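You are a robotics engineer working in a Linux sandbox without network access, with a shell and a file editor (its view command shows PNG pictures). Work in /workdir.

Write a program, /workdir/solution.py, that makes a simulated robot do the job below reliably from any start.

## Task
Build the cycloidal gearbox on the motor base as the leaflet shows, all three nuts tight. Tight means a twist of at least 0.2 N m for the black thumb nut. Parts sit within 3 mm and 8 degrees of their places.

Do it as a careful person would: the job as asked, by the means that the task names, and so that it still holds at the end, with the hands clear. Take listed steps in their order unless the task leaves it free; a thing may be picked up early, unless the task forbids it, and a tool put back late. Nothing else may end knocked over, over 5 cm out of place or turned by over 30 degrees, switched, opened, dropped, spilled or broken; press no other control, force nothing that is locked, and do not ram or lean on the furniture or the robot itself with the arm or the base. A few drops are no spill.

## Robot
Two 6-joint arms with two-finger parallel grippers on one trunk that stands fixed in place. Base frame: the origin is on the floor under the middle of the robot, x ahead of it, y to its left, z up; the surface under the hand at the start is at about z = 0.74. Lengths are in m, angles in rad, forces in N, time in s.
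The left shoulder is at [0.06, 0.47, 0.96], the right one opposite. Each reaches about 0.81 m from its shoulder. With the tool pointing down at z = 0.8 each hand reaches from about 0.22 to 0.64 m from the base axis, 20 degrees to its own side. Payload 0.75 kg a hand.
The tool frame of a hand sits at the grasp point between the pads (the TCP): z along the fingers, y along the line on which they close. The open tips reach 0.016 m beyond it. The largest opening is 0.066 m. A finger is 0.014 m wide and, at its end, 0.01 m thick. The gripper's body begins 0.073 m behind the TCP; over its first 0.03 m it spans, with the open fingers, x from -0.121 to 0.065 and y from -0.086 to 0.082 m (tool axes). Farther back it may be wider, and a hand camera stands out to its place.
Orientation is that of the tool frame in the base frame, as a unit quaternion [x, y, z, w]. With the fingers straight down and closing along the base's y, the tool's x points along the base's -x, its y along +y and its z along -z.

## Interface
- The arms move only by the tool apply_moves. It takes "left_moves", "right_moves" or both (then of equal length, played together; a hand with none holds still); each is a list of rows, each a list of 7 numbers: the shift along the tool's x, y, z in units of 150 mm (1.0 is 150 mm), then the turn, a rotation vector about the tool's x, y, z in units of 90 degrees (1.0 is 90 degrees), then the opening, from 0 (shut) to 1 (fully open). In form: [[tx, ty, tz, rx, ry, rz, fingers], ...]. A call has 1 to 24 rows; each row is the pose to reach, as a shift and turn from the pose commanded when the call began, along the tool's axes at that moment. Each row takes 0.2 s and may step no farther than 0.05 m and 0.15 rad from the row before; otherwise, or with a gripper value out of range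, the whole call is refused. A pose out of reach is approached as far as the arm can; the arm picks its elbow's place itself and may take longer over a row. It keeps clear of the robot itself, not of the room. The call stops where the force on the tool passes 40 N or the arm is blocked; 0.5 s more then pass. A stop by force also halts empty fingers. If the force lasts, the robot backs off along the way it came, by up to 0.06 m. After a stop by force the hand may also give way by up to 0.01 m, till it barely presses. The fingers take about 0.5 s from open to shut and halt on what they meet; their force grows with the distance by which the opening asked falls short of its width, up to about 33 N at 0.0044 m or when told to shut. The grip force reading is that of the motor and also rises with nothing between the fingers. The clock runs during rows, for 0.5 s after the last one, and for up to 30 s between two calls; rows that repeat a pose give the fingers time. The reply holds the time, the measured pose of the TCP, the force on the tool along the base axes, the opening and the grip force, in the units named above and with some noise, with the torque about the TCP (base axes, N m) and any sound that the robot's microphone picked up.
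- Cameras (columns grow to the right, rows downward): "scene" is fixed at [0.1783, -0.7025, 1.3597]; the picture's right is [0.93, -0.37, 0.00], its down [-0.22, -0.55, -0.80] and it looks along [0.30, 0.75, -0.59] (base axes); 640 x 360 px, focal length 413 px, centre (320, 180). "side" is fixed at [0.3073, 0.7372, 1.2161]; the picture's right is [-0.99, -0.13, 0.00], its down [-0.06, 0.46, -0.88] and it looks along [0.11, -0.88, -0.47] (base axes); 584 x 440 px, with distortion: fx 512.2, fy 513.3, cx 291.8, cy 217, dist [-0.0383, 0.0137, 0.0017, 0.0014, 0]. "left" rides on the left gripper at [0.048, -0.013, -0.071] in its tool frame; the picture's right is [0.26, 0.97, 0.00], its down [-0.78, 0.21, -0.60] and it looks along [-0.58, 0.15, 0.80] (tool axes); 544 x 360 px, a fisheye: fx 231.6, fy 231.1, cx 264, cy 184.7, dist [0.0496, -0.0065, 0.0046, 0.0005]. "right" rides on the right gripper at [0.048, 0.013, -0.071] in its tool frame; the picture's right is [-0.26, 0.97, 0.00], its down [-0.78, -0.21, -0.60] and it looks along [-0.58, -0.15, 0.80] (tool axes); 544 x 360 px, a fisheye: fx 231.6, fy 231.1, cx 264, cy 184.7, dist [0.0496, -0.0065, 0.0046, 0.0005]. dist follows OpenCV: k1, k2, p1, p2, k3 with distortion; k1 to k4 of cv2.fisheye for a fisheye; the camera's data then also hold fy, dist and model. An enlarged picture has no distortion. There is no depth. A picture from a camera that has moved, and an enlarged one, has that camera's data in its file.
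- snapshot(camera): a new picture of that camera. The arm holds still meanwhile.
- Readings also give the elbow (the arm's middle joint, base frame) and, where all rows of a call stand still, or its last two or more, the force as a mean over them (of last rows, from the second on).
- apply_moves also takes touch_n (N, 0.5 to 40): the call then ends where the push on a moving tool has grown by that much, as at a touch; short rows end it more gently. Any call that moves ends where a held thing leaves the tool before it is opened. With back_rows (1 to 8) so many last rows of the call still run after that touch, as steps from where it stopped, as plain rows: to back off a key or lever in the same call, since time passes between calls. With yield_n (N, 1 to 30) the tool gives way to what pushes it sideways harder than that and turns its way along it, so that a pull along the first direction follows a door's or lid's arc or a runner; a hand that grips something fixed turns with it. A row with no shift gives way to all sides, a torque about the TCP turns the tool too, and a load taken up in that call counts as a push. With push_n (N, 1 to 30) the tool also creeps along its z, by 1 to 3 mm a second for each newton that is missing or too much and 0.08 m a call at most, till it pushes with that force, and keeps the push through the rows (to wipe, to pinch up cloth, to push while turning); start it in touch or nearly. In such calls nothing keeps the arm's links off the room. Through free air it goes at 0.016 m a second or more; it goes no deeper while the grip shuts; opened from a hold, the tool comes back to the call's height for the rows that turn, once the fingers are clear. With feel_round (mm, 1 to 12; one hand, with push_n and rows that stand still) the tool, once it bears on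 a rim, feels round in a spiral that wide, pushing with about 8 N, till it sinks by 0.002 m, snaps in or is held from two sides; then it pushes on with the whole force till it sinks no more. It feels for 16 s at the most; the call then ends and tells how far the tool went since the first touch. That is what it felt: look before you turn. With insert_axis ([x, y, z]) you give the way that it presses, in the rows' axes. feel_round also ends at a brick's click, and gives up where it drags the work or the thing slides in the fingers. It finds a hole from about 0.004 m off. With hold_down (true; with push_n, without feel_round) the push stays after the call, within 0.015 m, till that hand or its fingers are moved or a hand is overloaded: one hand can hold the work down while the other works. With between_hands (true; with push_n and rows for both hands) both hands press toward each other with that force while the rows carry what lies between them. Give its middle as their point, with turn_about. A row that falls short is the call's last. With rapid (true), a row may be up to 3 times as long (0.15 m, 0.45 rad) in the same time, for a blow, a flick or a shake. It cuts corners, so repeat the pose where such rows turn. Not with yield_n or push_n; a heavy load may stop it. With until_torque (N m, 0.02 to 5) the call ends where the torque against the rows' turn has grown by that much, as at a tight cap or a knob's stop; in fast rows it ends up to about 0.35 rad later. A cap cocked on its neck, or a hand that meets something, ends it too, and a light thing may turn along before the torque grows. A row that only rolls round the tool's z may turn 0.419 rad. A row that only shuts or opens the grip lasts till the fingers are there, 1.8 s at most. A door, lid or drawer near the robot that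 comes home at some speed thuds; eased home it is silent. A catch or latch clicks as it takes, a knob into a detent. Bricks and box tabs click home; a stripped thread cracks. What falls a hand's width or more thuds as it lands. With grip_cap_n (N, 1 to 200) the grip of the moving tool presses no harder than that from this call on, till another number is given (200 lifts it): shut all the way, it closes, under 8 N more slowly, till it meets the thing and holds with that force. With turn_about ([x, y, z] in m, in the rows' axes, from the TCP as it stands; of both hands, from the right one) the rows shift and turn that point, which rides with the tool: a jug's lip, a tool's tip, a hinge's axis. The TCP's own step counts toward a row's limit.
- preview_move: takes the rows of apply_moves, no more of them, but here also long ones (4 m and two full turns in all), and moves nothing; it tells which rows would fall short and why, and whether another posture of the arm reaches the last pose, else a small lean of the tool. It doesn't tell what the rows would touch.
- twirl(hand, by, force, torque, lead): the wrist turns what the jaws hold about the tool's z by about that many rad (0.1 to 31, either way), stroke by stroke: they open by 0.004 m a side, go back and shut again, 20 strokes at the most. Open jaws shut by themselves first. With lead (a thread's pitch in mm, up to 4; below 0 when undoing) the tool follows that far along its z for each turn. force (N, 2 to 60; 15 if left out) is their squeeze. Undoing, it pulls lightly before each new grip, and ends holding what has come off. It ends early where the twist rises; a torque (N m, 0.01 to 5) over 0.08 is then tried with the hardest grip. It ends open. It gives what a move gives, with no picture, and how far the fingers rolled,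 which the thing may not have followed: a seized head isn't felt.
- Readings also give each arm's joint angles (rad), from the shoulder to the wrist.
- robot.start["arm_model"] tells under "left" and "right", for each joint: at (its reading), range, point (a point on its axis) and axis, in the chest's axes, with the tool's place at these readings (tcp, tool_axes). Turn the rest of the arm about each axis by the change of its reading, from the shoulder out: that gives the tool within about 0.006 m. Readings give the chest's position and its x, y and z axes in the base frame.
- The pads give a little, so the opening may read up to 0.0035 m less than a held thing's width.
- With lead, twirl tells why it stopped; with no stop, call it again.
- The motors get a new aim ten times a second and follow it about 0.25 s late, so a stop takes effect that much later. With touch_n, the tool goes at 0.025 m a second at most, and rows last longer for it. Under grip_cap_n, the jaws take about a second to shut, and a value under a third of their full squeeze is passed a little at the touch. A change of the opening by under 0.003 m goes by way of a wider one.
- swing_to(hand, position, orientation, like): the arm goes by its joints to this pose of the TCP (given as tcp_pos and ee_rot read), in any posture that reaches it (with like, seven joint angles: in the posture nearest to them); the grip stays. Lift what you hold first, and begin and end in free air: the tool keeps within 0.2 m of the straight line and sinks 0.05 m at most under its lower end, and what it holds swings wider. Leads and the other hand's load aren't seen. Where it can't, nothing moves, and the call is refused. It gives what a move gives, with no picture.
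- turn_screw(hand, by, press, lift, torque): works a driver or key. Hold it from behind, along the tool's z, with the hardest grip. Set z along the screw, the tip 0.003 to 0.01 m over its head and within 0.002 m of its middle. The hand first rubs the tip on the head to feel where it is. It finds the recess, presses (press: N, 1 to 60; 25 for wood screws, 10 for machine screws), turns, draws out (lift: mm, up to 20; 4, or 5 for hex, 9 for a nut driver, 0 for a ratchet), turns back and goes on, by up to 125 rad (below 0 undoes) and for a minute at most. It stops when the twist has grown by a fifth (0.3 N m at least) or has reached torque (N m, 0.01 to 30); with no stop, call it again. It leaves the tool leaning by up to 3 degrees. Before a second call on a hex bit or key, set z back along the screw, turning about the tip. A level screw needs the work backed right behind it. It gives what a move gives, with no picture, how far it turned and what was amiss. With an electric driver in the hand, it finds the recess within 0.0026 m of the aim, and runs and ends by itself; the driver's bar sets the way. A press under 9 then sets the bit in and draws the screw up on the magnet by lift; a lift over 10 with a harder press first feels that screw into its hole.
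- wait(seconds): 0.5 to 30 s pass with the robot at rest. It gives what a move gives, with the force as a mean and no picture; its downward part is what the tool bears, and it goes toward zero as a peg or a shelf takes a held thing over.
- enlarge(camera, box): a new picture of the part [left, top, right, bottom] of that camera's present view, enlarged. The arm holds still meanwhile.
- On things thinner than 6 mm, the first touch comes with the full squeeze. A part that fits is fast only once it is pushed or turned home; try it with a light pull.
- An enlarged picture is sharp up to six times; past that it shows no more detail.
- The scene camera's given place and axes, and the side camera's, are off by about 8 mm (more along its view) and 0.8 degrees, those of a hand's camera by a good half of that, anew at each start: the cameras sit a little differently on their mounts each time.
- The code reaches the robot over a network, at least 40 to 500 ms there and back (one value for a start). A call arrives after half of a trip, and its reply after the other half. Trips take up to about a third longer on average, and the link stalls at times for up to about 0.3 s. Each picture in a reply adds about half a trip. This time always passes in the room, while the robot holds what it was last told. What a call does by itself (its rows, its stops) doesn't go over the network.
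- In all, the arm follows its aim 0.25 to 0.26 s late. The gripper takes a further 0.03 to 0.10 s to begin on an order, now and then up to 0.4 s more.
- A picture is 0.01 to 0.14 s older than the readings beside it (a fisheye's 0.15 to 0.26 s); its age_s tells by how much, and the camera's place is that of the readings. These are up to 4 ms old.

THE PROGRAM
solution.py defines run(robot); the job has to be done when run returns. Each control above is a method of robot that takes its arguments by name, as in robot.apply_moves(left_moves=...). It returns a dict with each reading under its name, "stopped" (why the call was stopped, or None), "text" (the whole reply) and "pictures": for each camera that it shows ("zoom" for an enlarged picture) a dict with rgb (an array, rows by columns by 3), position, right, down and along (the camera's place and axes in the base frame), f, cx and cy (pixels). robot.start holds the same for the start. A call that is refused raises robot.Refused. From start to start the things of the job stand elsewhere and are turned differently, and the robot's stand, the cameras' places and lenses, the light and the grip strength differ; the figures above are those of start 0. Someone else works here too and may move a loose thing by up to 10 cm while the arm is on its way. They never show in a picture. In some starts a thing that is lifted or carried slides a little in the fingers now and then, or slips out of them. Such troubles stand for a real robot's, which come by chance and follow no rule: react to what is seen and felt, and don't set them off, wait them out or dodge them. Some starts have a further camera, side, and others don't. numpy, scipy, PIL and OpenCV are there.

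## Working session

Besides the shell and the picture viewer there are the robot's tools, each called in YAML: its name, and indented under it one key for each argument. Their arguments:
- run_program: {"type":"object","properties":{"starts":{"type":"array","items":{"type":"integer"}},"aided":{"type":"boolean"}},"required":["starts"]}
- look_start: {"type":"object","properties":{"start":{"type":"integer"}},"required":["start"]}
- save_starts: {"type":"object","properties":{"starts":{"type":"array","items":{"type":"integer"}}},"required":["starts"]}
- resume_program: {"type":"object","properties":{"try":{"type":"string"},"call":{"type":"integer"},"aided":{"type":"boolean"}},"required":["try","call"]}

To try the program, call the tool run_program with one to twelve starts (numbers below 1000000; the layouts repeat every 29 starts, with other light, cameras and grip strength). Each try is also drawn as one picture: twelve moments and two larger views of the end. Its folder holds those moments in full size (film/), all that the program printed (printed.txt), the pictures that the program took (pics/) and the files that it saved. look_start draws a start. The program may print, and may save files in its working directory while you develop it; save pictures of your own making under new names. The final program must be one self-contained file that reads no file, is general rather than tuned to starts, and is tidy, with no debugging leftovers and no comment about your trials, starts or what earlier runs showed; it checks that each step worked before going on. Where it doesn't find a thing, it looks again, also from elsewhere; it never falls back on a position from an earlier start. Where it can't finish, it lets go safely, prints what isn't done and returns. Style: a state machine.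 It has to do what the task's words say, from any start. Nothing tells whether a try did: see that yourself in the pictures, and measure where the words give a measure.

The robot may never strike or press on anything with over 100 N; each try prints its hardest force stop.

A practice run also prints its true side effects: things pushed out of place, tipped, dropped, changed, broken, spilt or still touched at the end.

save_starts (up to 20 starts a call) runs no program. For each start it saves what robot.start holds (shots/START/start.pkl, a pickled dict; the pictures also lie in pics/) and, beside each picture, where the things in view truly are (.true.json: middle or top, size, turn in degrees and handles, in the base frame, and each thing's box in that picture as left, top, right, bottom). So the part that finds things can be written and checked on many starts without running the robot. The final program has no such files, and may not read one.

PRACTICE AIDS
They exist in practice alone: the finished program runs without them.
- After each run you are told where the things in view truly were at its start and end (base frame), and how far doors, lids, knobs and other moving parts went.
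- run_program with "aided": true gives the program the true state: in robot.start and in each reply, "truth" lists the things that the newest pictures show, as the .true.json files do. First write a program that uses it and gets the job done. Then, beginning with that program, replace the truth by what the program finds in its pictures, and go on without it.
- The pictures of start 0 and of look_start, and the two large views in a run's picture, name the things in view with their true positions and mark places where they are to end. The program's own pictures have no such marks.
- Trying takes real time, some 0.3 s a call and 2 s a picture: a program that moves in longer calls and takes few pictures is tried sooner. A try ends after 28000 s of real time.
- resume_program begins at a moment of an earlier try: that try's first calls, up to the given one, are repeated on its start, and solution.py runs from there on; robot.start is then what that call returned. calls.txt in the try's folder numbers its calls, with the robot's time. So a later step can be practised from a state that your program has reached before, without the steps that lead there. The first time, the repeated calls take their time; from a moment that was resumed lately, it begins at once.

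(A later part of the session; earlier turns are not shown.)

```bash
cd /workdir && cat src/a_core.py src/b_vision.py
```

```text
import copy
import itertools

import cv2
import numpy as np
from scipy.optimize import least_squares, linear_sum_assignment, minimize
from scipy.spatial import ConvexHull
from scipy.spatial.transform import Rotation

MM = 0.001
UP = np.array([0.0, 0.0, 1.0])
TABLE = 0.74


# ---------------------------------------------------------------- rigid motions

def turn(vector):
    return cv2.Rodrigues(np.asarray(vector, float))[0]


def turn_of(matrix):
    return Rotation.from_matrix(matrix).as_rotvec()


def rot_y(angle):
    c, s = np.cos(angle), np.sin(angle)
    return np.array([[c, 0, s], [0, 1, 0], [-s, 0, c]])


def rot_z(angle):
    c, s = np.cos(angle), np.sin(angle)
    return np.array([[c, -s, 0], [s, c, 0], [0, 0, 1]])


def polar(radius, angle):
    return np.stack([radius * np.cos(angle), radius * np.sin(angle)], -1)


def wrap(angle, period=2 * np.pi):
    return (angle + period / 2) % period - period / 2


def length(vectors):
    return np.linalg.norm(vectors, axis=-1)


class Pose:
    """A place p and axes R. a @ b chains two poses, a(points) maps points."""

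    def __init__(self, p=(0, 0, 0), R=np.eye(3)):
        self.p, self.R = np.array(p, float), R

    def __matmul__(self, other):
        return Pose(self(other.p), self.R @ other.R)

    def __call__(self, points):
        return np.asarray(points) @ self.R.T + self.p

    def inverse(self):
        return Pose(-self.p @ self.R, self.R.T)

    def shifted(self, shift):
        return Pose(self.p + shift, self.R)

    def nudged(self, step):
        """Shifted by step[:3] and turned about its own origin by step[3:], in the outer axes."""
        return Pose(self.p + step[:3], turn(step[3:]) @ self.R)

    def minus(self, other):
        return np.r_[self.p - other.p, turn_of(self.R @ other.R.T)]

    @property
    def yaw(self):
        return np.arctan2(self.R[1, 0] - self.R[0, 1], self.R[0, 0] + self.R[1, 1])

    @property
    def lean(self):
        return np.arccos(np.clip(self.R[2, 2], -1, 1))

    @property
    def bearing(self):
        """The heading toward which its z leans."""
        return np.arctan2(self.R[1, 2], self.R[0, 2])


# ---------------------------------------------------------------- kinematics

SIDES = {"left": 1, "right": -1}
UPPER_ARM, FOREARM, HAND = np.array([0.05955, 0, 0.3]), 0.3, 0.1998
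ELBOW_BEND = np.arctan2(UPPER_ARM[0], UPPER_ARM[2])
POINTING_DOWN = np.diag([-1.0, 1.0, -1.0])


def chain(shoulder, q):
    """Tool pose, a point on each joint's axis, and the axes."""
    waist = rot_z(q[0])
    upper = waist @ rot_y(q[1])
    fore = upper @ rot_y(q[2])
    rolled = fore @ rot_z(q[3])
    hand = rolled @ rot_y(q[4]) @ rot_z(q[5])
    elbow = shoulder + upper @ UPPER_ARM
    wrist = elbow + fore[:, 2] * FOREARM
    points = np.array([shoulder, shoulder, elbow, wrist, wrist, wrist])
    axes = np.array([UP, upper[:, 1], upper[:, 1], fore[:, 2], rolled[:, 1], hand[:, 2]])
    return Pose(wrist + hand[:, 2] * HAND, hand), points, axes


def jacobian(shoulder, q):
    tool, points, axes = chain(shoulder, q)
    return np.vstack([np.cross(axes, tool.p - points).T, axes.T])


def solve_joints(shoulder, tool):
    """The elbow-up joint angles for a tool pose, or None where it is out of reach."""
    wrist = tool.p - tool.R[:, 2] * HAND - shoulder
    upper = length(UPPER_ARM)
    cosine = (wrist @ wrist - upper ** 2 - FOREARM ** 2) / (2 * upper * FOREARM)
    if abs(cosine) > 1:
        return None
    bend = np.arccos(cosine)
    waist = np.arctan2(wrist[1], wrist[0])
    lift = (np.arctan2(length(wrist[:2]), wrist[2]) - ELBOW_BEND
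            - np.arctan2(FOREARM * np.sin(bend), upper + FOREARM * cosine))
    elbow = bend + ELBOW_BEND
    m = (rot_z(waist) @ rot_y(lift + elbow)).T @ tool.R
    return np.array([waist, lift, elbow, np.arctan2(m[1, 2], m[0, 2]),
                     np.arccos(np.clip(m[2, 2], -1, 1)), np.arctan2(m[2, 1], -m[2, 0])])


def gravity_torques(q):
    """Rough torque of the links' weight at each joint."""
    tool, points, axes = chain(np.zeros(3), q)
    links = ((8, points[2] / 2, 2), (9, (points[2] + points[3]) / 2, 3), (9, points[3] + 0.09 * tool.R[:, 2], 6))
    torques = np.zeros(6)
    for weight, centre, joints in links:
        arm = centre - points[:joints]
        torques[:joints] += weight * (arm[:, 0] * axes[:joints, 1] - arm[:, 1] * axes[:joints, 0])
    return torques


def leaning(heading, tilt, spin=0.0):
    """Tool axes with the fingers tilted from straight down toward a heading."""
    return rot_z(heading) @ rot_y(-tilt) @ POINTING_DOWN @ rot_z(spin)


def camera_mount(side):
    along = np.array([-0.5772, 0.1532 * side, 0.8021])
    along /= length(along)
    right = np.array([0.2558 * side, 0.9667, 0.0])
    right -= along * (along @ right)
    right /= length(right)
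    return Pose([0.0481, -0.01275 * side, -0.0709], np.array([right, np.cross(along, right), along]).T)


# ---------------------------------------------------------------- pictures

def picture_pose(picture):
    u, _, v = np.linalg.svd(np.array([picture["right"], picture["down"], picture["along"]], float).T)
    return Pose(picture["position"], u @ v)


class View:
    """A picture with its lens and the pose that it was taken from."""

    def __init__(self, picture, pose):
        self.pose = pose
        self.rgb = np.ascontiguousarray(picture["rgb"])
        self.size = np.array(self.rgb.shape[1::-1])
        self.focal = np.array([picture["f"], picture.get("fy") or picture["f"]])
        self.centre = np.array([picture["cx"], picture["cy"]]) - 0.5
        self.fisheye = picture.get("model") == "fisheye"
        self.dist = picture.get("dist")
        self.covered = np.zeros(self.rgb.shape[:2], np.uint8)
        self.blurs = {}

    def tones(self, blur=0.8):
        """The logarithm of the colours, in which an edge is as strong in shade as in light."""
        if blur not in self.blurs:
            self.blurs[blur] = cv2.GaussianBlur(np.log(self.rgb.astype(np.float32) + 12), (0, 0), blur)
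        return self.blurs[blur]

    def project(self, points):
        c = (np.asarray(points) - self.pose.p) @ self.pose.R
        if self.fisheye:
            off = np.maximum(np.hypot(c[..., 0], c[..., 1]), 1e-9)
            angle = np.arctan2(off, c[..., 2])
            bent = angle * np.polyval(np.r_[self.dist[::-1], 1], angle * angle)
            return self.centre + self.focal * c[..., :2] * (bent / off)[..., None]
        return self.centre + self.focal * c[..., :2] / np.maximum(c[..., 2:], 1e-4)

    def scale(self, point):
        """Pixels to the metre at a point."""
        return self.focal[0] / length(point - self.pose.p)

    def sample(self, image, pixels):
        flat = np.clip(pixels, -9, 9999).astype(np.float32).reshape(-1, 2)
        padded = np.resize(flat, (-(-len(flat) // 512), 512, 2))
        values = cv2.remap(image, padded, None, cv2.INTER_LINEAR, borderMode=cv2.BORDER_REPLICATE)
        return values.reshape(-1, *image.shape[2:])[:len(flat)].reshape(pixels.shape[:-1] + image.shape[2:])

    def shows(self, pixels):
        inside = ((pixels > 3) & (pixels < self.size - 4)).all(-1)
        if self.fisheye:
            inside &= length(pixels - self.centre) < 1.13 * self.focal[0]
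        return inside & (self.sample(self.covered, pixels) == 0)

    def discount(self, shape, pose):
        """Marks the edges of a known shape, so that they count for nothing else."""
        for pixel in outline_in(self, shape, pose)[1]:
            cv2.circle(self.covered, np.round(pixel).astype(int).tolist(), int(0.0009 * self.scale(pose.p)) + 1, 255, -1)

    def cover(self, points, margin=3):
        """Marks the outline of these points as hiding what lies behind it."""
        ahead = (points - self.pose.p) @ self.pose.R[:, 2] > 0.005
        if ahead.sum() > 2:
            hull = cv2.convexHull(np.clip(self.project(points[ahead]), -9999, 9999).astype(np.int32))
            cv2.fillConvexPoly(self.covered, hull, 255)
            cv2.polylines(self.covered, [hull], True, 255, 2 * margin)


# ---------------------------------------------------------------- shapes made of edges

def hidden(points, eye, solids):
    """Which points an upright cylinder (x, y, radius, foot, top) hides from the eye."""
    if not len(solids):
        return np.zeros(len(points), bool)
    solids = np.asarray(solids)[:, None]
    ray = eye - points
    rise = np.where(abs(ray[:, 2]) < 1e-9, 1e-9, ray[:, 2])
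    a, b = (np.clip((solids[..., k] - points[:, 2]) / rise, 0, 1) for k in (3, 4))
    low, high = np.minimum(a, b), np.maximum(a, b)
    gap = solids[..., :2] - points[:, :2]
    nearest = np.clip((gap * ray[:, :2]).sum(-1) / ((ray[:, :2] ** 2).sum(-1) + 1e-12), low, high)
    return ((high > low + 1e-6) & (length(gap - nearest[..., None] * ray[:, :2]) < solids[..., 2])).any(0)


def placed(cylinders, pose):
    """Upright cylinders, moved to a pose."""
    return [np.r_[pose([x, y, 0])[:2], radius, pose.p[2] + foot, pose.p[2] + top] for x, y, radius, foot, top in cylinders]


class Shape:
    """The creases and round walls of a thing. It is described in mm and kept in m."""

    def __init__(self, spacing=1.2):
        self.spacing = spacing
        self.creases = np.zeros((0, 4, 3))
        self.walls = []
        self.solids = []

    def add(self, points, tangents, face, other_face):
        rows = np.stack(np.broadcast_arrays(points * MM, tangents, face, other_face), 1)
        self.creases = np.concatenate([self.creases, rows])
        return self

    def turned(self, profile, at=(0, 0), arc=(0, 2 * np.pi)):
        """A lathe profile of (radius, height), up the outside and inward. Its ends are no edges."""
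        profile = np.array(profile, float)
        steps = np.diff(profile, axis=0)
        normals = steps[:, ::-1] * [1, -1] / length(steps)[:, None]
        for k, (radius, z) in enumerate(profile[1:-1]):
            count = max(10, int((arc[1] - arc[0]) * radius / self.spacing))
            out = np.c_[polar(1, arc[0] + (np.arange(count) + 0.5) * (arc[1] - arc[0]) / count), np.zeros(count)]
            self.add(out * radius + [*at, z], np.cross(UP, out), *(out * n[0] + UP * n[1] for n in normals[k:k + 2]))
        for (r0, z0), (r1, z1) in zip(profile, profile[1:]):
            if r0 == r1 and z1 > z0:
                self.walls.append(np.array([*at, r0, z0, z1]) * MM)
                self.solid(at, r0, z0, z1)
        return self

    def solid(self, at, radius, foot, top):
        self.solids.append(np.array([*at, radius - 0.3, foot + 0.2, top - 0.2]) * MM)
        return self

    def line(self, a, b, face, other_face):
        a, b = np.array(a, float), np.array(b, float)
        count = max(1, int(length(b - a) / self.spacing))
        share = (np.arange(count)[:, None] + 0.5) / count
        return self.add(a + share * (b - a), (b - a) / length(b - a), face, other_face)

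    def prism(self, outline, foot, top, upright_edges=False):
        """An anticlockwise outline, drawn up from foot to top."""
        ahead = np.roll(outline, -1, 0)
        faces = np.cross(np.c_[ahead - outline, np.zeros(len(outline))], UP)
        faces /= length(faces)[:, None]
        for k, (a, b) in enumerate(zip(outline, ahead)):
            self.line([*a, foot], [*b, foot], faces[k], -UP).line([*a, top], [*b, top], faces[k], UP)
            if upright_edges:
                self.line([*a, foot + 1], [*a, top - 1], faces[k], faces[k - 1])
        return self

    def include(self, other, pose):
        """Takes in another shape that stands upright at a pose."""
        creases = other.creases @ pose.R.T
        creases[:, 0] += pose.p
        self.creases = np.concatenate([self.creases, creases])
        self.walls += placed(other.walls, pose)
        self.solids += placed(other.solids, pose)
        return self

    def marks(self):
        """The shape with only those edges that tell how it is turned about its axis."""
        shape, points, tangents = copy.copy(self), self.creases[:, 0], self.creases[:, 1]
        shape.creases = self.creases[(abs((points * tangents)[:, :2].sum(1)) > 1e-7) | (tangents[:, 2] != 0)]
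        shape.walls = [wall for wall in self.walls if wall[:2].any()]
        return shape

    def edges(self, eye):
        """Points on the edges seen from the eye, their tangents, and a number for each."""
        points, tangents = self.creases[:, 0], self.creases[:, 1]
        ray = eye - points
        seen = (self.creases[:, 2:] * ray[:, None]).sum(-1).max(1) > 0.08 * length(ray)
        for x, y, radius, foot, top in self.walls:
            toward = eye[:2] - [x, y]
            count = max(1, int((top - foot) / MM / self.spacing))
            heights = foot + (np.arange(count) + 0.5) / count * (top - foot)
            for sign in (1, -1):
                angle = np.arctan2(toward[1], toward[0]) + sign * np.arccos(min(radius / length(toward), 1))
                points = np.r_[points, np.c_[np.tile([x, y] + polar(radius, angle), (count, 1)), heights]]
                tangents = np.r_[tangents, np.tile(UP, (count, 1))]
                seen = np.r_[seen, np.full(count, length(toward) > 1.5 * radius)]
        numbers = np.nonzero(seen)[0]
        numbers = numbers[~hidden(points[numbers], eye, self.solids)]
        return points[numbers], tangents[numbers], numbers


# ---------------------------------------------------------------- fitting shapes to pictures

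def outline_in(view, shape, pose, solids=()):
    """Where the shape's visible edges fall in a view: points, pixels, normals and numbers."""
    points, tangents, numbers = shape.edges(pose.inverse()(view.pose.p))
    points = pose(points)
    pixels = view.project(points)
    along = view.project(points + 1e-4 * tangents @ pose.R.T) - pixels
    normals = along[:, ::-1] * [-1, 1] / np.maximum(length(along), 1e-9)[:, None]
    keep = ~hidden(points, view.pose.p, solids)
    if len(points):
        keep &= view.shows(pixels)
    return points[keep], pixels[keep], normals[keep], numbers[keep]


def edges_across(view, pixels, normals, reach, count=5):
    """The strongest edges along each normal: their distances in pixels and their weights."""
    steps = np.arange(-reach - 1, reach + 1.01, 0.5)
    lanes = np.array([-1.5, 0, 1.5])[:, None, None, None] * (normals[:, ::-1] * [-1, 1])[:, None]
    profile = view.sample(view.tones(), pixels[:, None] + steps[:, None] * normals[:, None] + lanes).mean(0)
    slope = np.sqrt(((profile[:, 2:] - profile[:, :-2]) ** 2).mean(-1))
    before, here, after = slope[:, :-2], slope[:, 1:-1], slope[:, 2:]
    places = steps[2:-2] + 0.25 * np.clip((before - after) / np.minimum(before - 2 * here + after, -1e-9), -1, 1)
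    peaks = here * ((here >= before) & (here > after))
    best = np.argsort(-peaks, 1)[:, :count]
    peaks = np.take_along_axis(peaks, best, 1)
    weights = peaks ** 3 / (peaks ** 3 + 0.015 ** 3) * np.sqrt(np.minimum(peaks / 0.08, 1))
    return np.take_along_axis(places, best, 1), weights


class Fit:
    """A shape's pose refined on the edges in some views, from a guess with known spreads.

    score is the share of the visible edges that were found, information what they tell of the pose."""

    def __init__(self, shape, views, guess, spread, widths=(1.5, 0.8, 0.4, 0.2), solids=()):
        self.pose, self.score, self.count, self.information = guess, 0.0, 0, np.zeros((6, 6))
        prior = np.diag(1 / np.square(spread)) if np.ndim(spread) == 1 else spread
        for width in widths:
            rows = [row for view in views for row in self.measure(view, shape, width * MM, solids)]
            if not rows:
                return
            slopes, places, weights, sigmas = (np.concatenate(column) for column in zip(*rows))
            drift, step = self.pose.minus(guess), np.zeros(6)
            for _ in range(12):
                belief = weights * np.exp(-0.5 * ((places - (slopes @ step)[:, None]) / sigmas[:, None]) ** 2)
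                belief /= belief.sum(1, keepdims=True) + 0.1
                scaled = slopes / (2 * sigmas[:, None]) ** 2
                self.information = (scaled * belief.sum(1)[:, None]).T @ slopes
                step = np.linalg.solve(self.information + prior, scaled.T @ (belief * places).sum(1) - prior @ drift)
            self.pose = self.pose.nudged(step)
            self.score, self.count = belief.sum(1).mean(), len(belief)

    def measure(self, view, shape, width, solids):
        points, pixels, normals, _ = outline_in(view, shape, self.pose, solids)
        if len(points) >= 4:
            sigma = max(0.6, width * view.scale(self.pose.p))
            places, weights = edges_across(view, pixels, normals, int(3 * sigma) + 2)
            shifts = np.stack([((view.project(points + 1e-5 * axis) - pixels) * normals).sum(1) / 1e-5
                               for axis in np.eye(3)], 1)
            yield np.c_[shifts, np.cross(points - self.pose.p, shifts)], places, weights, np.full(len(points), sigma)


def edge_votes(view, shape, pose, shifts, width, solids, most):
    """For each shift of the pose: the sum of edge strength under the shape's edges, and their count."""
    points, _, normals, _ = outline_in(view, shape, pose, solids)
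    if len(points) < 4:
        return np.zeros(len(shifts)), np.zeros(len(shifts))
    pick = np.unique(np.linspace(0, len(points) - 1, most).astype(int))
    blur = round(float(np.clip(width * view.scale(pose.p), 0.8, 6)) * 2) / 2
    pixels = view.project(points[pick] + shifts[:, None])
    across = normals[pick] * blur
    tones = view.tones(blur)
    rise = view.sample(tones, pixels + across) - view.sample(tones, pixels - across)
    run = view.sample(tones, pixels + across[:, ::-1] * [-1, 1]) - view.sample(tones, pixels - across[:, ::-1] * [-1, 1])
    rise, run = (rise ** 2).mean(-1), (run ** 2).mean(-1)
    shown = view.shows(pixels)
    return ((rise - run) / (rise + run + 0.04 ** 2) * shown).sum(1), shown.sum(1)


def grid(reach, step):
    """Level shifts that fill a disc."""
    line = np.arange(-int(reach / step), int(reach / step) + 1) * step
    shifts = np.stack(np.meshgrid(line, line, [0.0]), -1).reshape(-1, 3)
    return shifts[length(shifts) <= reach + 1e-9]


def scan(shape, views, poses, shifts, width, solids=(), most=150):
    """The best of the poses under each of the shifts, and its score."""
    best = (-1.0, poses[0])
    for pose in poses:
        votes, counts = np.sum([edge_votes(view, shape, pose, shifts, width, solids, most) for view in views], 0)
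        scores = votes / (np.maximum(counts, 0.7 * counts.max()) + 5)
        if scores.max() > best[0]:
            best = (scores.max(), pose.shifted(shifts[scores.argmax()]))
    return best[1], best[0]
```

```bash
cd /workdir && cat src/c_shapes.py devlog.py z0.py z6.py
```

```text
# ---------------------------------------------------------------- the gearbox (mm)

PLATE = 0.064
HOLES = polar(33.0, np.arange(7) * 2 * np.pi / 7 - np.pi / 2)
POSTS = polar(58.0, np.arange(3) * 2 * np.pi / 3)
LOBES = np.arange(6) * np.pi / 3
ECCENTRIC = 2.0
ALWAYS = np.array([1.0, 0.0, -1.0])


def base_shape():
    shape = Shape(2.0).turned([(0, -13.7), (68.2, -13.7), (68.2, -0.6), (67.6, 0), (0, 0)])
    shape.turned([(0, -63.6), (68, -63.6), (68, -63)])
    for hole in HOLES:
        shape.turned([(8, 0), (6.35, 0), (5.15, -1.4), (5.15, -9)], hole)
    for post in POSTS:
        shape.prism(post + polar(5.9, LOBES), 0, 27.5, upright_edges=True).solid(post, 5.3, 0, 27.5)
        shape.turned([(2.9, 29), (2.9, 45)], post)
    return shape.turned([(4, 1), (4, 15)]).turned([(2.3, 18), (2.3, 29)])


def roller_shape():
    return Shape(0.8).turned([(3.75, 0), (4.97, 1.3), (4.97, 35.7), (3.75, 37), (0, 37)])


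def cam_shape():
    """The flat of its bore faces +x, and the bore is shifted that way. The bore's mouth is wider at the foot."""
    shape = Shape(0.6).turned([(0, 0), (7.9, 0), (8.9, 1), (8.9, 20.9), (7.9, 22), (0, 22)])
    for mouth, flat, face in (([(7, 22), (5.25, 22), (0, 21)], 3.4, UP), ([(0, 1), (5.75, 0), (7, 0)], 3.75, -UP)):
        radius, z = mouth[1]
        corner = np.arccos(flat / radius)
        ends = polar(radius, np.array([-corner, corner])) + [ECCENTRIC, 0]
        shape.turned(mouth, (ECCENTRIC, 0), (corner, 2 * np.pi - corner)).line([*ends[0], z], [*ends[1], z], face, face)
    return shape


def disc_shape():
    """A lobe points along +x."""
    angles = np.arange(144) * np.pi / 72
    shape = Shape().prism(polar(27.4 + 1.96 * np.cos(6 * angles) - 0.24 * np.cos(12 * angles), angles), 0.7, 9.7)
    shape.solid((0, 0), 25, 0, 10).turned([(13, 10), (11.9, 10), (11.9, 21.8), (9.3, 21.8), (9.3, 15)])
    for hole in polar(18.5, LOBES):
        shape.turned([(9, 9.7), (4.95, 9.7), (4.95, 5)], hole)
    return shape


def flange_shape():
    """A pin stands on +x."""
    shape = Shape().turned([(0, 20.7), (23, 20.7), (23, 24.7), (9.95, 25), (9.95, 54.5), (8.5, 56), (0, 56)])
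    for pin in polar(18.5, LOBES):
        shape.turned([(1.5, 0), (2.5, 1), (2.5, 20.5)], pin)
    return shape


def cover_shape():
    """A corner points along +x. The plate is clear, so that its lower edges show all round."""
    outline = []
    for post in POSTS:
        heading = np.arctan2(post[1], post[0])
        outline += [*(post + polar(9.7, heading + np.linspace(-0.95, 0.95, 9))), polar(41.9, heading + np.pi / 3)]
    shape = Shape(1.5).prism(np.array(outline), 0, 6)
    shape.creases[:, 3] = UP
    for post in POSTS:
        shape.turned([(9, 6), (3.6, 6), (3.6, 2)], post).turned([(9, 0), (5.3, 0), (0, 0)], post)
    return shape.turned([(30, 6), (17.8, 6), (17.8, 19.6), (10.8, 20), (10.8, 6)])


def nut_shape():
    return Shape(0.8).turned([(3.3, 5), (3.3, 0.4), (7.4, 0.4), (7.4, 6.8), (12.8, 6.8), (12.8, 16.2), (3.3, 16.6), (3.3, 10)])


def rings(drums, spacing=0.007):
    """Points on the tops and sides of upright cylinders."""
    points = []
    for x, y, radius, foot, top in drums:
        for r in np.arange(radius, 0, -0.012):
            count = int(2 * np.pi * r / spacing) + 4
            ring = [x, y] + polar(r, np.arange(count) * 2 * np.pi / count)
            heights = np.linspace(top, foot, int((top - foot) / spacing) + 2)[:5] if r == radius else [top]
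            points += [np.c_[ring, np.full(count, z)] for z in heights]
    return np.concatenate(points)


class Kind:
    """A kind of part. Given in mm: its bulk as upright cylinders, and where the fingertips grip it.

    symmetry is how many of its turns look alike, 0 for a round part. tint is its tone less the table's, and
    clarity the least strength of its edges from afar. rests are the leans at which it can lie after a fall."""

    def __init__(self, name, shape, drums, grip_radius, grip_height, symmetry, tint, clarity, rests=()):
        self.name, self.shape, self.symmetry, self.rests = name, shape, symmetry, rests
        self.tint, self.clarity = np.array(tint), clarity
        self.points = rings(np.array(drums) * MM)
        self.radius, self.height = length(self.points[:, :2]).max(), self.points[:, 2].max()
        self.grip_width, self.grip_height = 2 * grip_radius * MM, grip_height * MM
        self.size = max(self.radius, self.height / 2)

    def middle(self, pose):
        return pose(UP * self.height / 2)

    def spins(self, step):
        """Turns about its axis that show it in every way."""
        return [Pose(R=rot_z(angle)) for angle in np.arange(0, 2 * np.pi / (self.symmetry or 1000), step)]

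    def attitudes(self, step, heading=np.pi):
        """The axes that it can rest in, in groups. A roller's ends are alike: its top is the one toward a heading."""
        yield [np.eye(3)]
        for lean in self.rests:
            if lean == np.pi:
                yield [rot_y(lean)]
                continue
            for middle in (heading,) if self is ROLLER else (heading, heading + np.pi):
                yield [rot_z(middle + angle) @ rot_y(lean) for angle in np.arange(-np.pi / 2, np.pi / 2, step)]

    def footing(self, pose):
        """The point under its middle that is level with its lowest one."""
        return np.r_[self.middle(pose)[:2], min(pose.p[2], pose(self.shape.creases[:, 0])[:, 2].min())]

    def resting(self, footing, axes):
        return Pose(footing - self.footing(Pose(R=axes)), axes)

    def settled(self, pose):
        """The nearest pose in which it can rest."""
        lean = min((0, *self.rests), key=lambda rest: abs(rest - pose.lean))
        axes = turn(np.r_[polar(lean - pose.lean, pose.bearing + np.pi / 2), 0]) @ pose.R
        return Pose(self.middle(pose) - self.middle(Pose(R=axes)), axes)


BASE = base_shape()
BASE_DRUMS = np.array([(0, 0, 68, -PLATE / MM, 0), (0, 0, 4, 0, 31)]
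                      + [(*post, radius, 0, top) for post in POSTS for radius, top in ((6, 28), (3, 47))]) * MM
COVER_DRUMS = ([(0, 0, 42, 0, 6), (0, 0, 18, 6, 20)]
               + [(*post * share, radius, 0, 6) for post in POSTS for share, radius in ((0.65, 22), (1, 10))])
CAM = Kind("cam", cam_shape(), [(0, 0, 9, 0, 22)], 9, 11, 1, (-0.35, -0.55, -1.2), 0.56, (np.pi / 2, np.pi))
ROLLER = Kind("roller", roller_shape(), [(0, 0, 5, 0, 37)], 5, 24, 0, (-0.33, -0.33, -0.33), 0.29, (np.pi / 2,))
DISC = Kind("disc", disc_shape(), [(0, 0, 29.3, 0, 10), (0, 0, 12, 10, 22)], 12, 13.5, 6, (-1.1, -0.5, -0.9), 0.48)
FLANGE = Kind("flange", flange_shape(), [(0, 0, 23, 0, 25), (0, 0, 10, 25, 56)], 10, 41, 6, (-0.55, -0.9, -0.2), 0.3,
              (1.43, 1.98))
COVER = Kind("cover", cover_shape(), COVER_DRUMS, 18, 10, 3, (-1.0, -1.0, -1.0), 0.32)
NUT = Kind("nut", nut_shape(), [(0, 0, 13, 0, 16.5)], 13, 8, 0, (-1.0, -1.0, -1.0), 0.6, (0.87, np.pi / 2, np.pi))
KINDS = (COVER, DISC, FLANGE, CAM, NUT, ROLLER)


class Thing:
    """A part at a pose."""

    def __init__(self, kind, pose):
        self.kind, self.pose = kind, pose

    @property
    def toppled(self):
        return self.pose.lean > 0.4

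    def points(self):
        return self.pose(self.kind.points)

    def ball(self, margin):
        return self.kind.middle(self.pose), self.kind.size + margin


class Seat:
    """Where a part belongs on the base. Given in mm: the height at which it first meets something, the one on which
    it lands beside its seat, and from how far above its place it drops in by itself."""

    def __init__(self, kind, place, height, entry, floor, drop=2.8, yaw=0.0):
        self.kind, self.entry, self.floor, self.drop = kind, entry * MM, floor * MM, drop * MM
        self.pose = Pose(np.r_[place, height] * MM, rot_z(yaw))

    def holds(self, pose):
        """Whether a part at this pose, in the base's axes, is in the seat."""
        off = self.pose.inverse() @ pose
        askew = abs(wrap(off.yaw, 2 * np.pi / self.kind.symmetry)) if self.kind.symmetry else 0
        return length(off.p[:2]) < 0.002 and off.p[2] < self.drop and max(off.lean, askew) < 0.14


def leaflet_steps():
    """The seats in the leaflet's order. Within a step the order is free."""
    return [[Seat(CAM, (0, -ECCENTRIC), 0, 31, 0, yaw=np.pi / 2)],
            [Seat(ROLLER, hole, -10, 0, 0, drop=5.5) for hole in HOLES],
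            [Seat(DISC, (0, -ECCENTRIC), 0, 27, 27)],
            [Seat(FLANGE, (0, 0), 2, 22, 10)],
            [Seat(COVER, (0, 0), 28, 58, 47)],
            [Seat(NUT, post, 40, 47, 34) for post in POSTS]]


# In m: a tight nut's height over the base, and its thread's pitch.
NUT_HOME, NUT_PITCH = 0.034, 0.001


def standing(place, yaw):
    """The pose of a base that stands on the table."""
    return Pose([place[0], place[1], TABLE + PLATE], rot_z(yaw))


# ---------------------------------------------------------------- the gripper (mm, tool axes)

TIP = np.array([2.0, 0.0, 16.0])
SPAN = 0.066


def finger_section(depth, width, side):
    """The corners of a finger's cross-section, so far behind its tip."""
    back, front = -2.5 - 0.334 * depth, 7.6 + 0.204 * depth
    inner, outer = width / MM / 2 + 0.09 * depth, width / MM / 2 + 1.7 + 0.428 * depth
    return np.array([[x, side * y, TIP[2] - depth] for x in (back, front) for y in (inner, outer)])


def fingers_shape(width):
    shape = Shape(1.0)
    for side in (1, -1):
        tip, root = finger_section(0, width, side), finger_section(30, width, side)
        for a, b in ((tip[0], tip[2]), (tip[0], root[0]), (tip[3], root[3])):
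            shape.line(a, b, ALWAYS, ALWAYS)
    return shape


def finger_hull(width, side):
    return np.r_[finger_section(0, width, side), finger_section(50, width, side)] * MM


def finger_hulls(width):
    """Convex pieces, in m, that together hold both fingers."""
    for side in (1, -1):
        yield finger_hull(width, side)
        inner, outer = side * (width / MM / 2 + 4), side * (width / MM / 2 + 25)
        yield np.array([[x, y, z] for x, z in ((-20, -32), (19, -32), (31, -43), (31, -53), (21, -72), (-21, -72), (-28, -50))
                        for y in (inner, outer)]) * MM


def box_corners(xs, ys, zs):
    return np.array([[x, y, z] for x in xs for y in ys for z in zs]) * MM


# The fingers' rail, the camera, the housing opposite it, and the wrist.
BODY = [np.r_[box_corners((-20, 20), (-76, 76), (-72, -98)), box_corners((-36, 34), (-50, 50), (-94, -98))],
        box_corners((20, 67), (-24, 24), (-71, -95)), box_corners((-115, -30), (-28, 28), (-85, -135)),
        box_corners((-38, 32), (-32, 32), (-98, -240))]
# Points all over the open hand.
SKIN = np.unique([(a + b) / 2 for piece in [*finger_hulls(SPAN), *BODY] for a in piece for b in piece], axis=0)

# ---- development only
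import pickle as _pickle, time as _time, traceback as _tb, os as _os
np.set_printoptions(suppress=True,precision=4,linewidth=200)
class Logged:
    def __init__(s,robot):
        s.r=robot; s.start=robot.start; s.Refused=robot.Refused; s.log=[('start',{},s.strip(robot.start),0)]; s.notes=[]; s.t0=_time.time(); s.truth={}; s.see(robot.start)
    def see(s,r):
        t=r.get('truth') or []
        if isinstance(t,dict): t=t.get('things',[])
        s.last_truth=t or getattr(s,'last_truth',[])
    def strip(s,r):
        r=dict(r)
        if r.get('pictures'): r['pictures']={k:{a:b for a,b in p.items() if a!='rgb'} for k,p in r['pictures'].items()}
        return r
    def __getattr__(s,name):
        if name.startswith('__'): raise AttributeError(name)
        def f(**k):
            try: r=getattr(s.r,name)(**k)
            except s.Refused as e:
                s.log.append((name,k,{'refused':str(e)},_time.time()-s.t0)); raise
            s.see(r); s.log.append((name,k,s.strip(r),_time.time()-s.t0)); return r
        return f
    def n(s): return len(s.log)-1
    def keep(s,**k): s.notes.append(dict(n=s.n(),**k))
    def save(s): open('log.pkl','wb').write(_dumps((s.log,s.notes)))
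    def checkpoint(s,job,name=None): job.__dict__.pop('prepare',None); open('ck_%s.pkl'%(name or s.n()),'wb').write(_dumps(job)); s.save()
class _P(_pickle.Pickler):
    def persistent_id(s,o):
        if isinstance(o,Logged): return ('robot',)
        if isinstance(o,Kind): return ('g',o.name.upper())
        if isinstance(o,type) and globals().get(o.__name__) is o and o.__module__==Pose.__module__: return ('g',o.__name__)
def _dumps(x):
    import io; b=io.BytesIO(); _P(b,2).dump(x); return b.getvalue()
def _loads(path,robot=None,G=None):
    class U(_pickle.Unpickler):
        def persistent_load(s,i): return robot if i[0]=='robot' else (G or globals()).get(i[1],Job)
    return U(open(path,'rb')).load()
LOGGED=None; _LINES=[]; _print=print; _VERBOSE=True
def say(*a,end=' '): _LINES.append(' '.join(str(x) for x in a)+end)
def _mm(v): return '('+','.join('%.1f'%x for x in np.atleast_1d(v)*1e3)+')'
def print(*a,**k):
    if LOGGED: say('\n***',*a); _print(LOGGED.n(),*a,**k)
    else: _print(*a,**k)
def run(robot):
    global LOGGED
    LOGGED=r=Logged(robot)
    try: main(r)
    except Exception: print(_tb.format_exc()[-1500:])
    finally: r.save(); print('calls',r.n(),'real %.0f s'%(_time.time()-r.t0)); open('trace.txt','w').write(''.join(_LINES))
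def _wrap(owner,name,after=None,before=None):
    old=getattr(owner,name) if owner else globals()[name]
    def new(*a,**k):
        if LOGGED and before: before(*a,**k)
        out=old(*a,**k)
        if LOGGED and after: after(out,*a,**k)
        return out
    new.__name__=name
    setattr(owner,name,new) if owner else globals().__setitem__(name,new)
_wrap(Arm,'photograph',lambda v,s,*a:setattr(v,'call',s.robot.n()))
def _note(tag,v,shape,pose,score,solids=()): LOGGED.keep(tag=tag,call=v.call,view=(v.pose,v.q,v.width,v.turn,cv2.imencode('.png',v.covered)[1]),items=[(shape,pose)],score=score,solids=solids)
_wrap(Job,'learn',before=lambda s,v,f,l:say(l[0]+'%.2f/%d'%(f.score,f.count)))
_wrap(None,'fit_resting',lambda f,v,t,reach,so:(say('look %.2f'%f.score+(' L%.2f'%f.pose.lean if f.pose.lean>.3 else ''),_mm(f.pose.minus(t.pose)[[0,1,2,5]])),_note('look',v,t.kind,f.pose,f.score,so)))
_wrap(None,'fit_gripped',lambda f,v,k,tool,held,so:(say('hand %.2f'%f.score,_mm((tool.inverse()@f.pose).minus(held)[[0,1,2,4,5]])),_note('hand',v,k,f.pose,f.score,so)))
_wrap(None,'fit_seated',lambda f,v,k,seat,so:(say('seated %.2f'%f.score,_mm(f.pose.minus(seat)[[0,1,2,5]])),_note('seated',v,k,f.pose,f.score,so)))
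def _gearbox(f,v,sh,g,so): _note('base',v,None,f.pose,f.score); say('base %.2f/%d'%(f.score,f.count),_mm(f.pose.minus(g)[[0,1,2,5]]))
_wrap(None,'fit_gearbox',_gearbox)
_wrap(Job,"sight",lambda out,s,**k:s.held and say('off',_mm((out.inverse()@s.arm.tool@s.held).minus(s.goal))))
_wrap(Arm,'go',lambda m,s,*a:say('go',_mm(m[:3])))
_wrap(Arm,'set_width',lambda m,s,*a:say('w%.1f'%(s.width*1e3)))
_wrap(Arm,'twist',lambda m,s:say('T%.0f'%(m*100)))
_wrap(Route,'choose_grip',lambda o,s,st,*a:say('plan',o[0].name,'tilt %.2f cost %.1f'%(np.arccos(-o[1].R[2,2]),st.cost(*o))))
_wrap(Route,'choose_goal',lambda o,s,arm,g:say('seat %.1f'%s.seat.cost(arm,o[0]@g) if o[0] else 'stop'))
_wrap(Righting,'choose_grip',lambda o,s,st,*a:say('rplan',o[0].name,'tilt %.2f cost %.1f'%(np.arccos(-(st.pose@o[1]).R[2,2])*np.sign(-(st.pose@o[1]).R[2,0]),s.cost(o[0],st.pose@o[1]))))
_wrap(Righting,'choose_goal',lambda o,s,arm,g:say('rput lean %.2f'%o[1].lean,o[1].p.round(3),'tilt %.2f cost %.1f'%(np.arccos(-(o[1]@g).R[2,2])*np.sign(-(o[1]@g).R[2,0]),s.cost(arm,o[1]@g))))
_wrap(None,'find_on_gearbox',lambda f,V,seats,base,so:say('ongear %.2f/%d'%(f.score,f.count),_mm((base.inverse()@f.pose).p),'lean %.2f'%f.pose.lean))
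def _state(name):
    def before(s):
        if name in ('choose','screw','recover'):
            keep=s.route,s.view,s.views,s.close_ups; s.route,s.view,s.views,s.close_ups=(None if name=='choose' else s.route),None,[],[]; LOGGED.checkpoint(s); s.route,s.view,s.views,s.close_ups=keep; open('trace.txt','w').write(''.join(_LINES))
        say('\n%s%d t%.0f %s'%('' if name=='choose' else '  ',LOGGED.n(),_time.time()-LOGGED.t0,name))
        if name=='approach': say(s.thing.kind.name,s.thing.pose.p[:2].round(3))
    _wrap(Job,name,(lambda o,s:say([(t.kind.name[:2]+('L' if t.toppled else ''),*t.pose.p[:2].round(3).tolist()) for t in s.loose])) if name=='take_stock' else None,before)
for _n in 'prepare survey search_gearbox take_stock choose approach take bring set_down insert inspect revisit screw tighten recover put_aside give_up finish'.split(): _state(_n)
def resumed(r,path):
    j=_loads(path,r)
    for a in j.arms: a.read({**r.start,'stopped':None})
    j.stops=getattr(j,'stops',0); j.close_ups=[]
    new=leaflet_steps()
    for st in j.steps:
        for s in st: s.floor=[x for x in new if x[0].kind is s.kind][0][0].floor
    return j

def go_on(j,state):
    j.prepare=lambda:state
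    Job.run(j)
def main(r):
    Job(r).run()
def main(r):
    j=Job(r); j.prepare(); j.take_stock(); rng=np.random.default_rng(int(abs(j.base.p[1])*1e6))
    todo=[CAM,ROLLER,NUT,ROLLER,NUT,FLANGE,ROLLER,NUT,DISC]
    for n,kind in enumerate(todo):
        j.steps=[s for s in leaflet_steps() if s[0].kind is kind]; j.steps[0]=j.steps[0][:1] if kind is not ROLLER else [j.steps[0][n%7]]
        try:
            keep=j.things(kind)[1:]; j.loose=[t for t in j.loose if t not in keep]
            try: j.choose()
            finally: j.loose+=keep
            j.approach(); j.take(); a=j.arm
            mode=rng.choice(3,p=[.25,.55,.2]) if kind in (CAM,ROLLER,NUT) else 1
            if mode==1:
                a.lift(0.1+0.04*rng.random()); d=(j.base.p-a.tool.p)*[1,1,0]; d/=length(d)
                steps=[np.r_[(d*0.012*(k+1))@a.tool.R,0,0,0] for k in range(4)]
                a.play(steps,[0,1,1,1]); a.withdraw()
            else:
                if mode==2:
                    a.travel(a.tool.shifted(np.r_[(j.base@j.steps[0][0].pose).p[:2]-a.tool.p[:2]+rng.normal(0,.006,2),0.91-a.tool.p[2]]))
                a.set_width(0.05); a.lift(0.03)
            j.held=None; print('DROP',kind.name,mode,a.tool.p)
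        except (Trouble,r.Refused) as t:
            print('skip',kind.name,t); j.back_off()
    j.steps=leaflet_steps(); j.held=None; r.checkpoint(j,'before'); print('SURVEY')
    j.route=j.view=None; j.survey(); j.take_stock(); r.checkpoint(j,'after')
```

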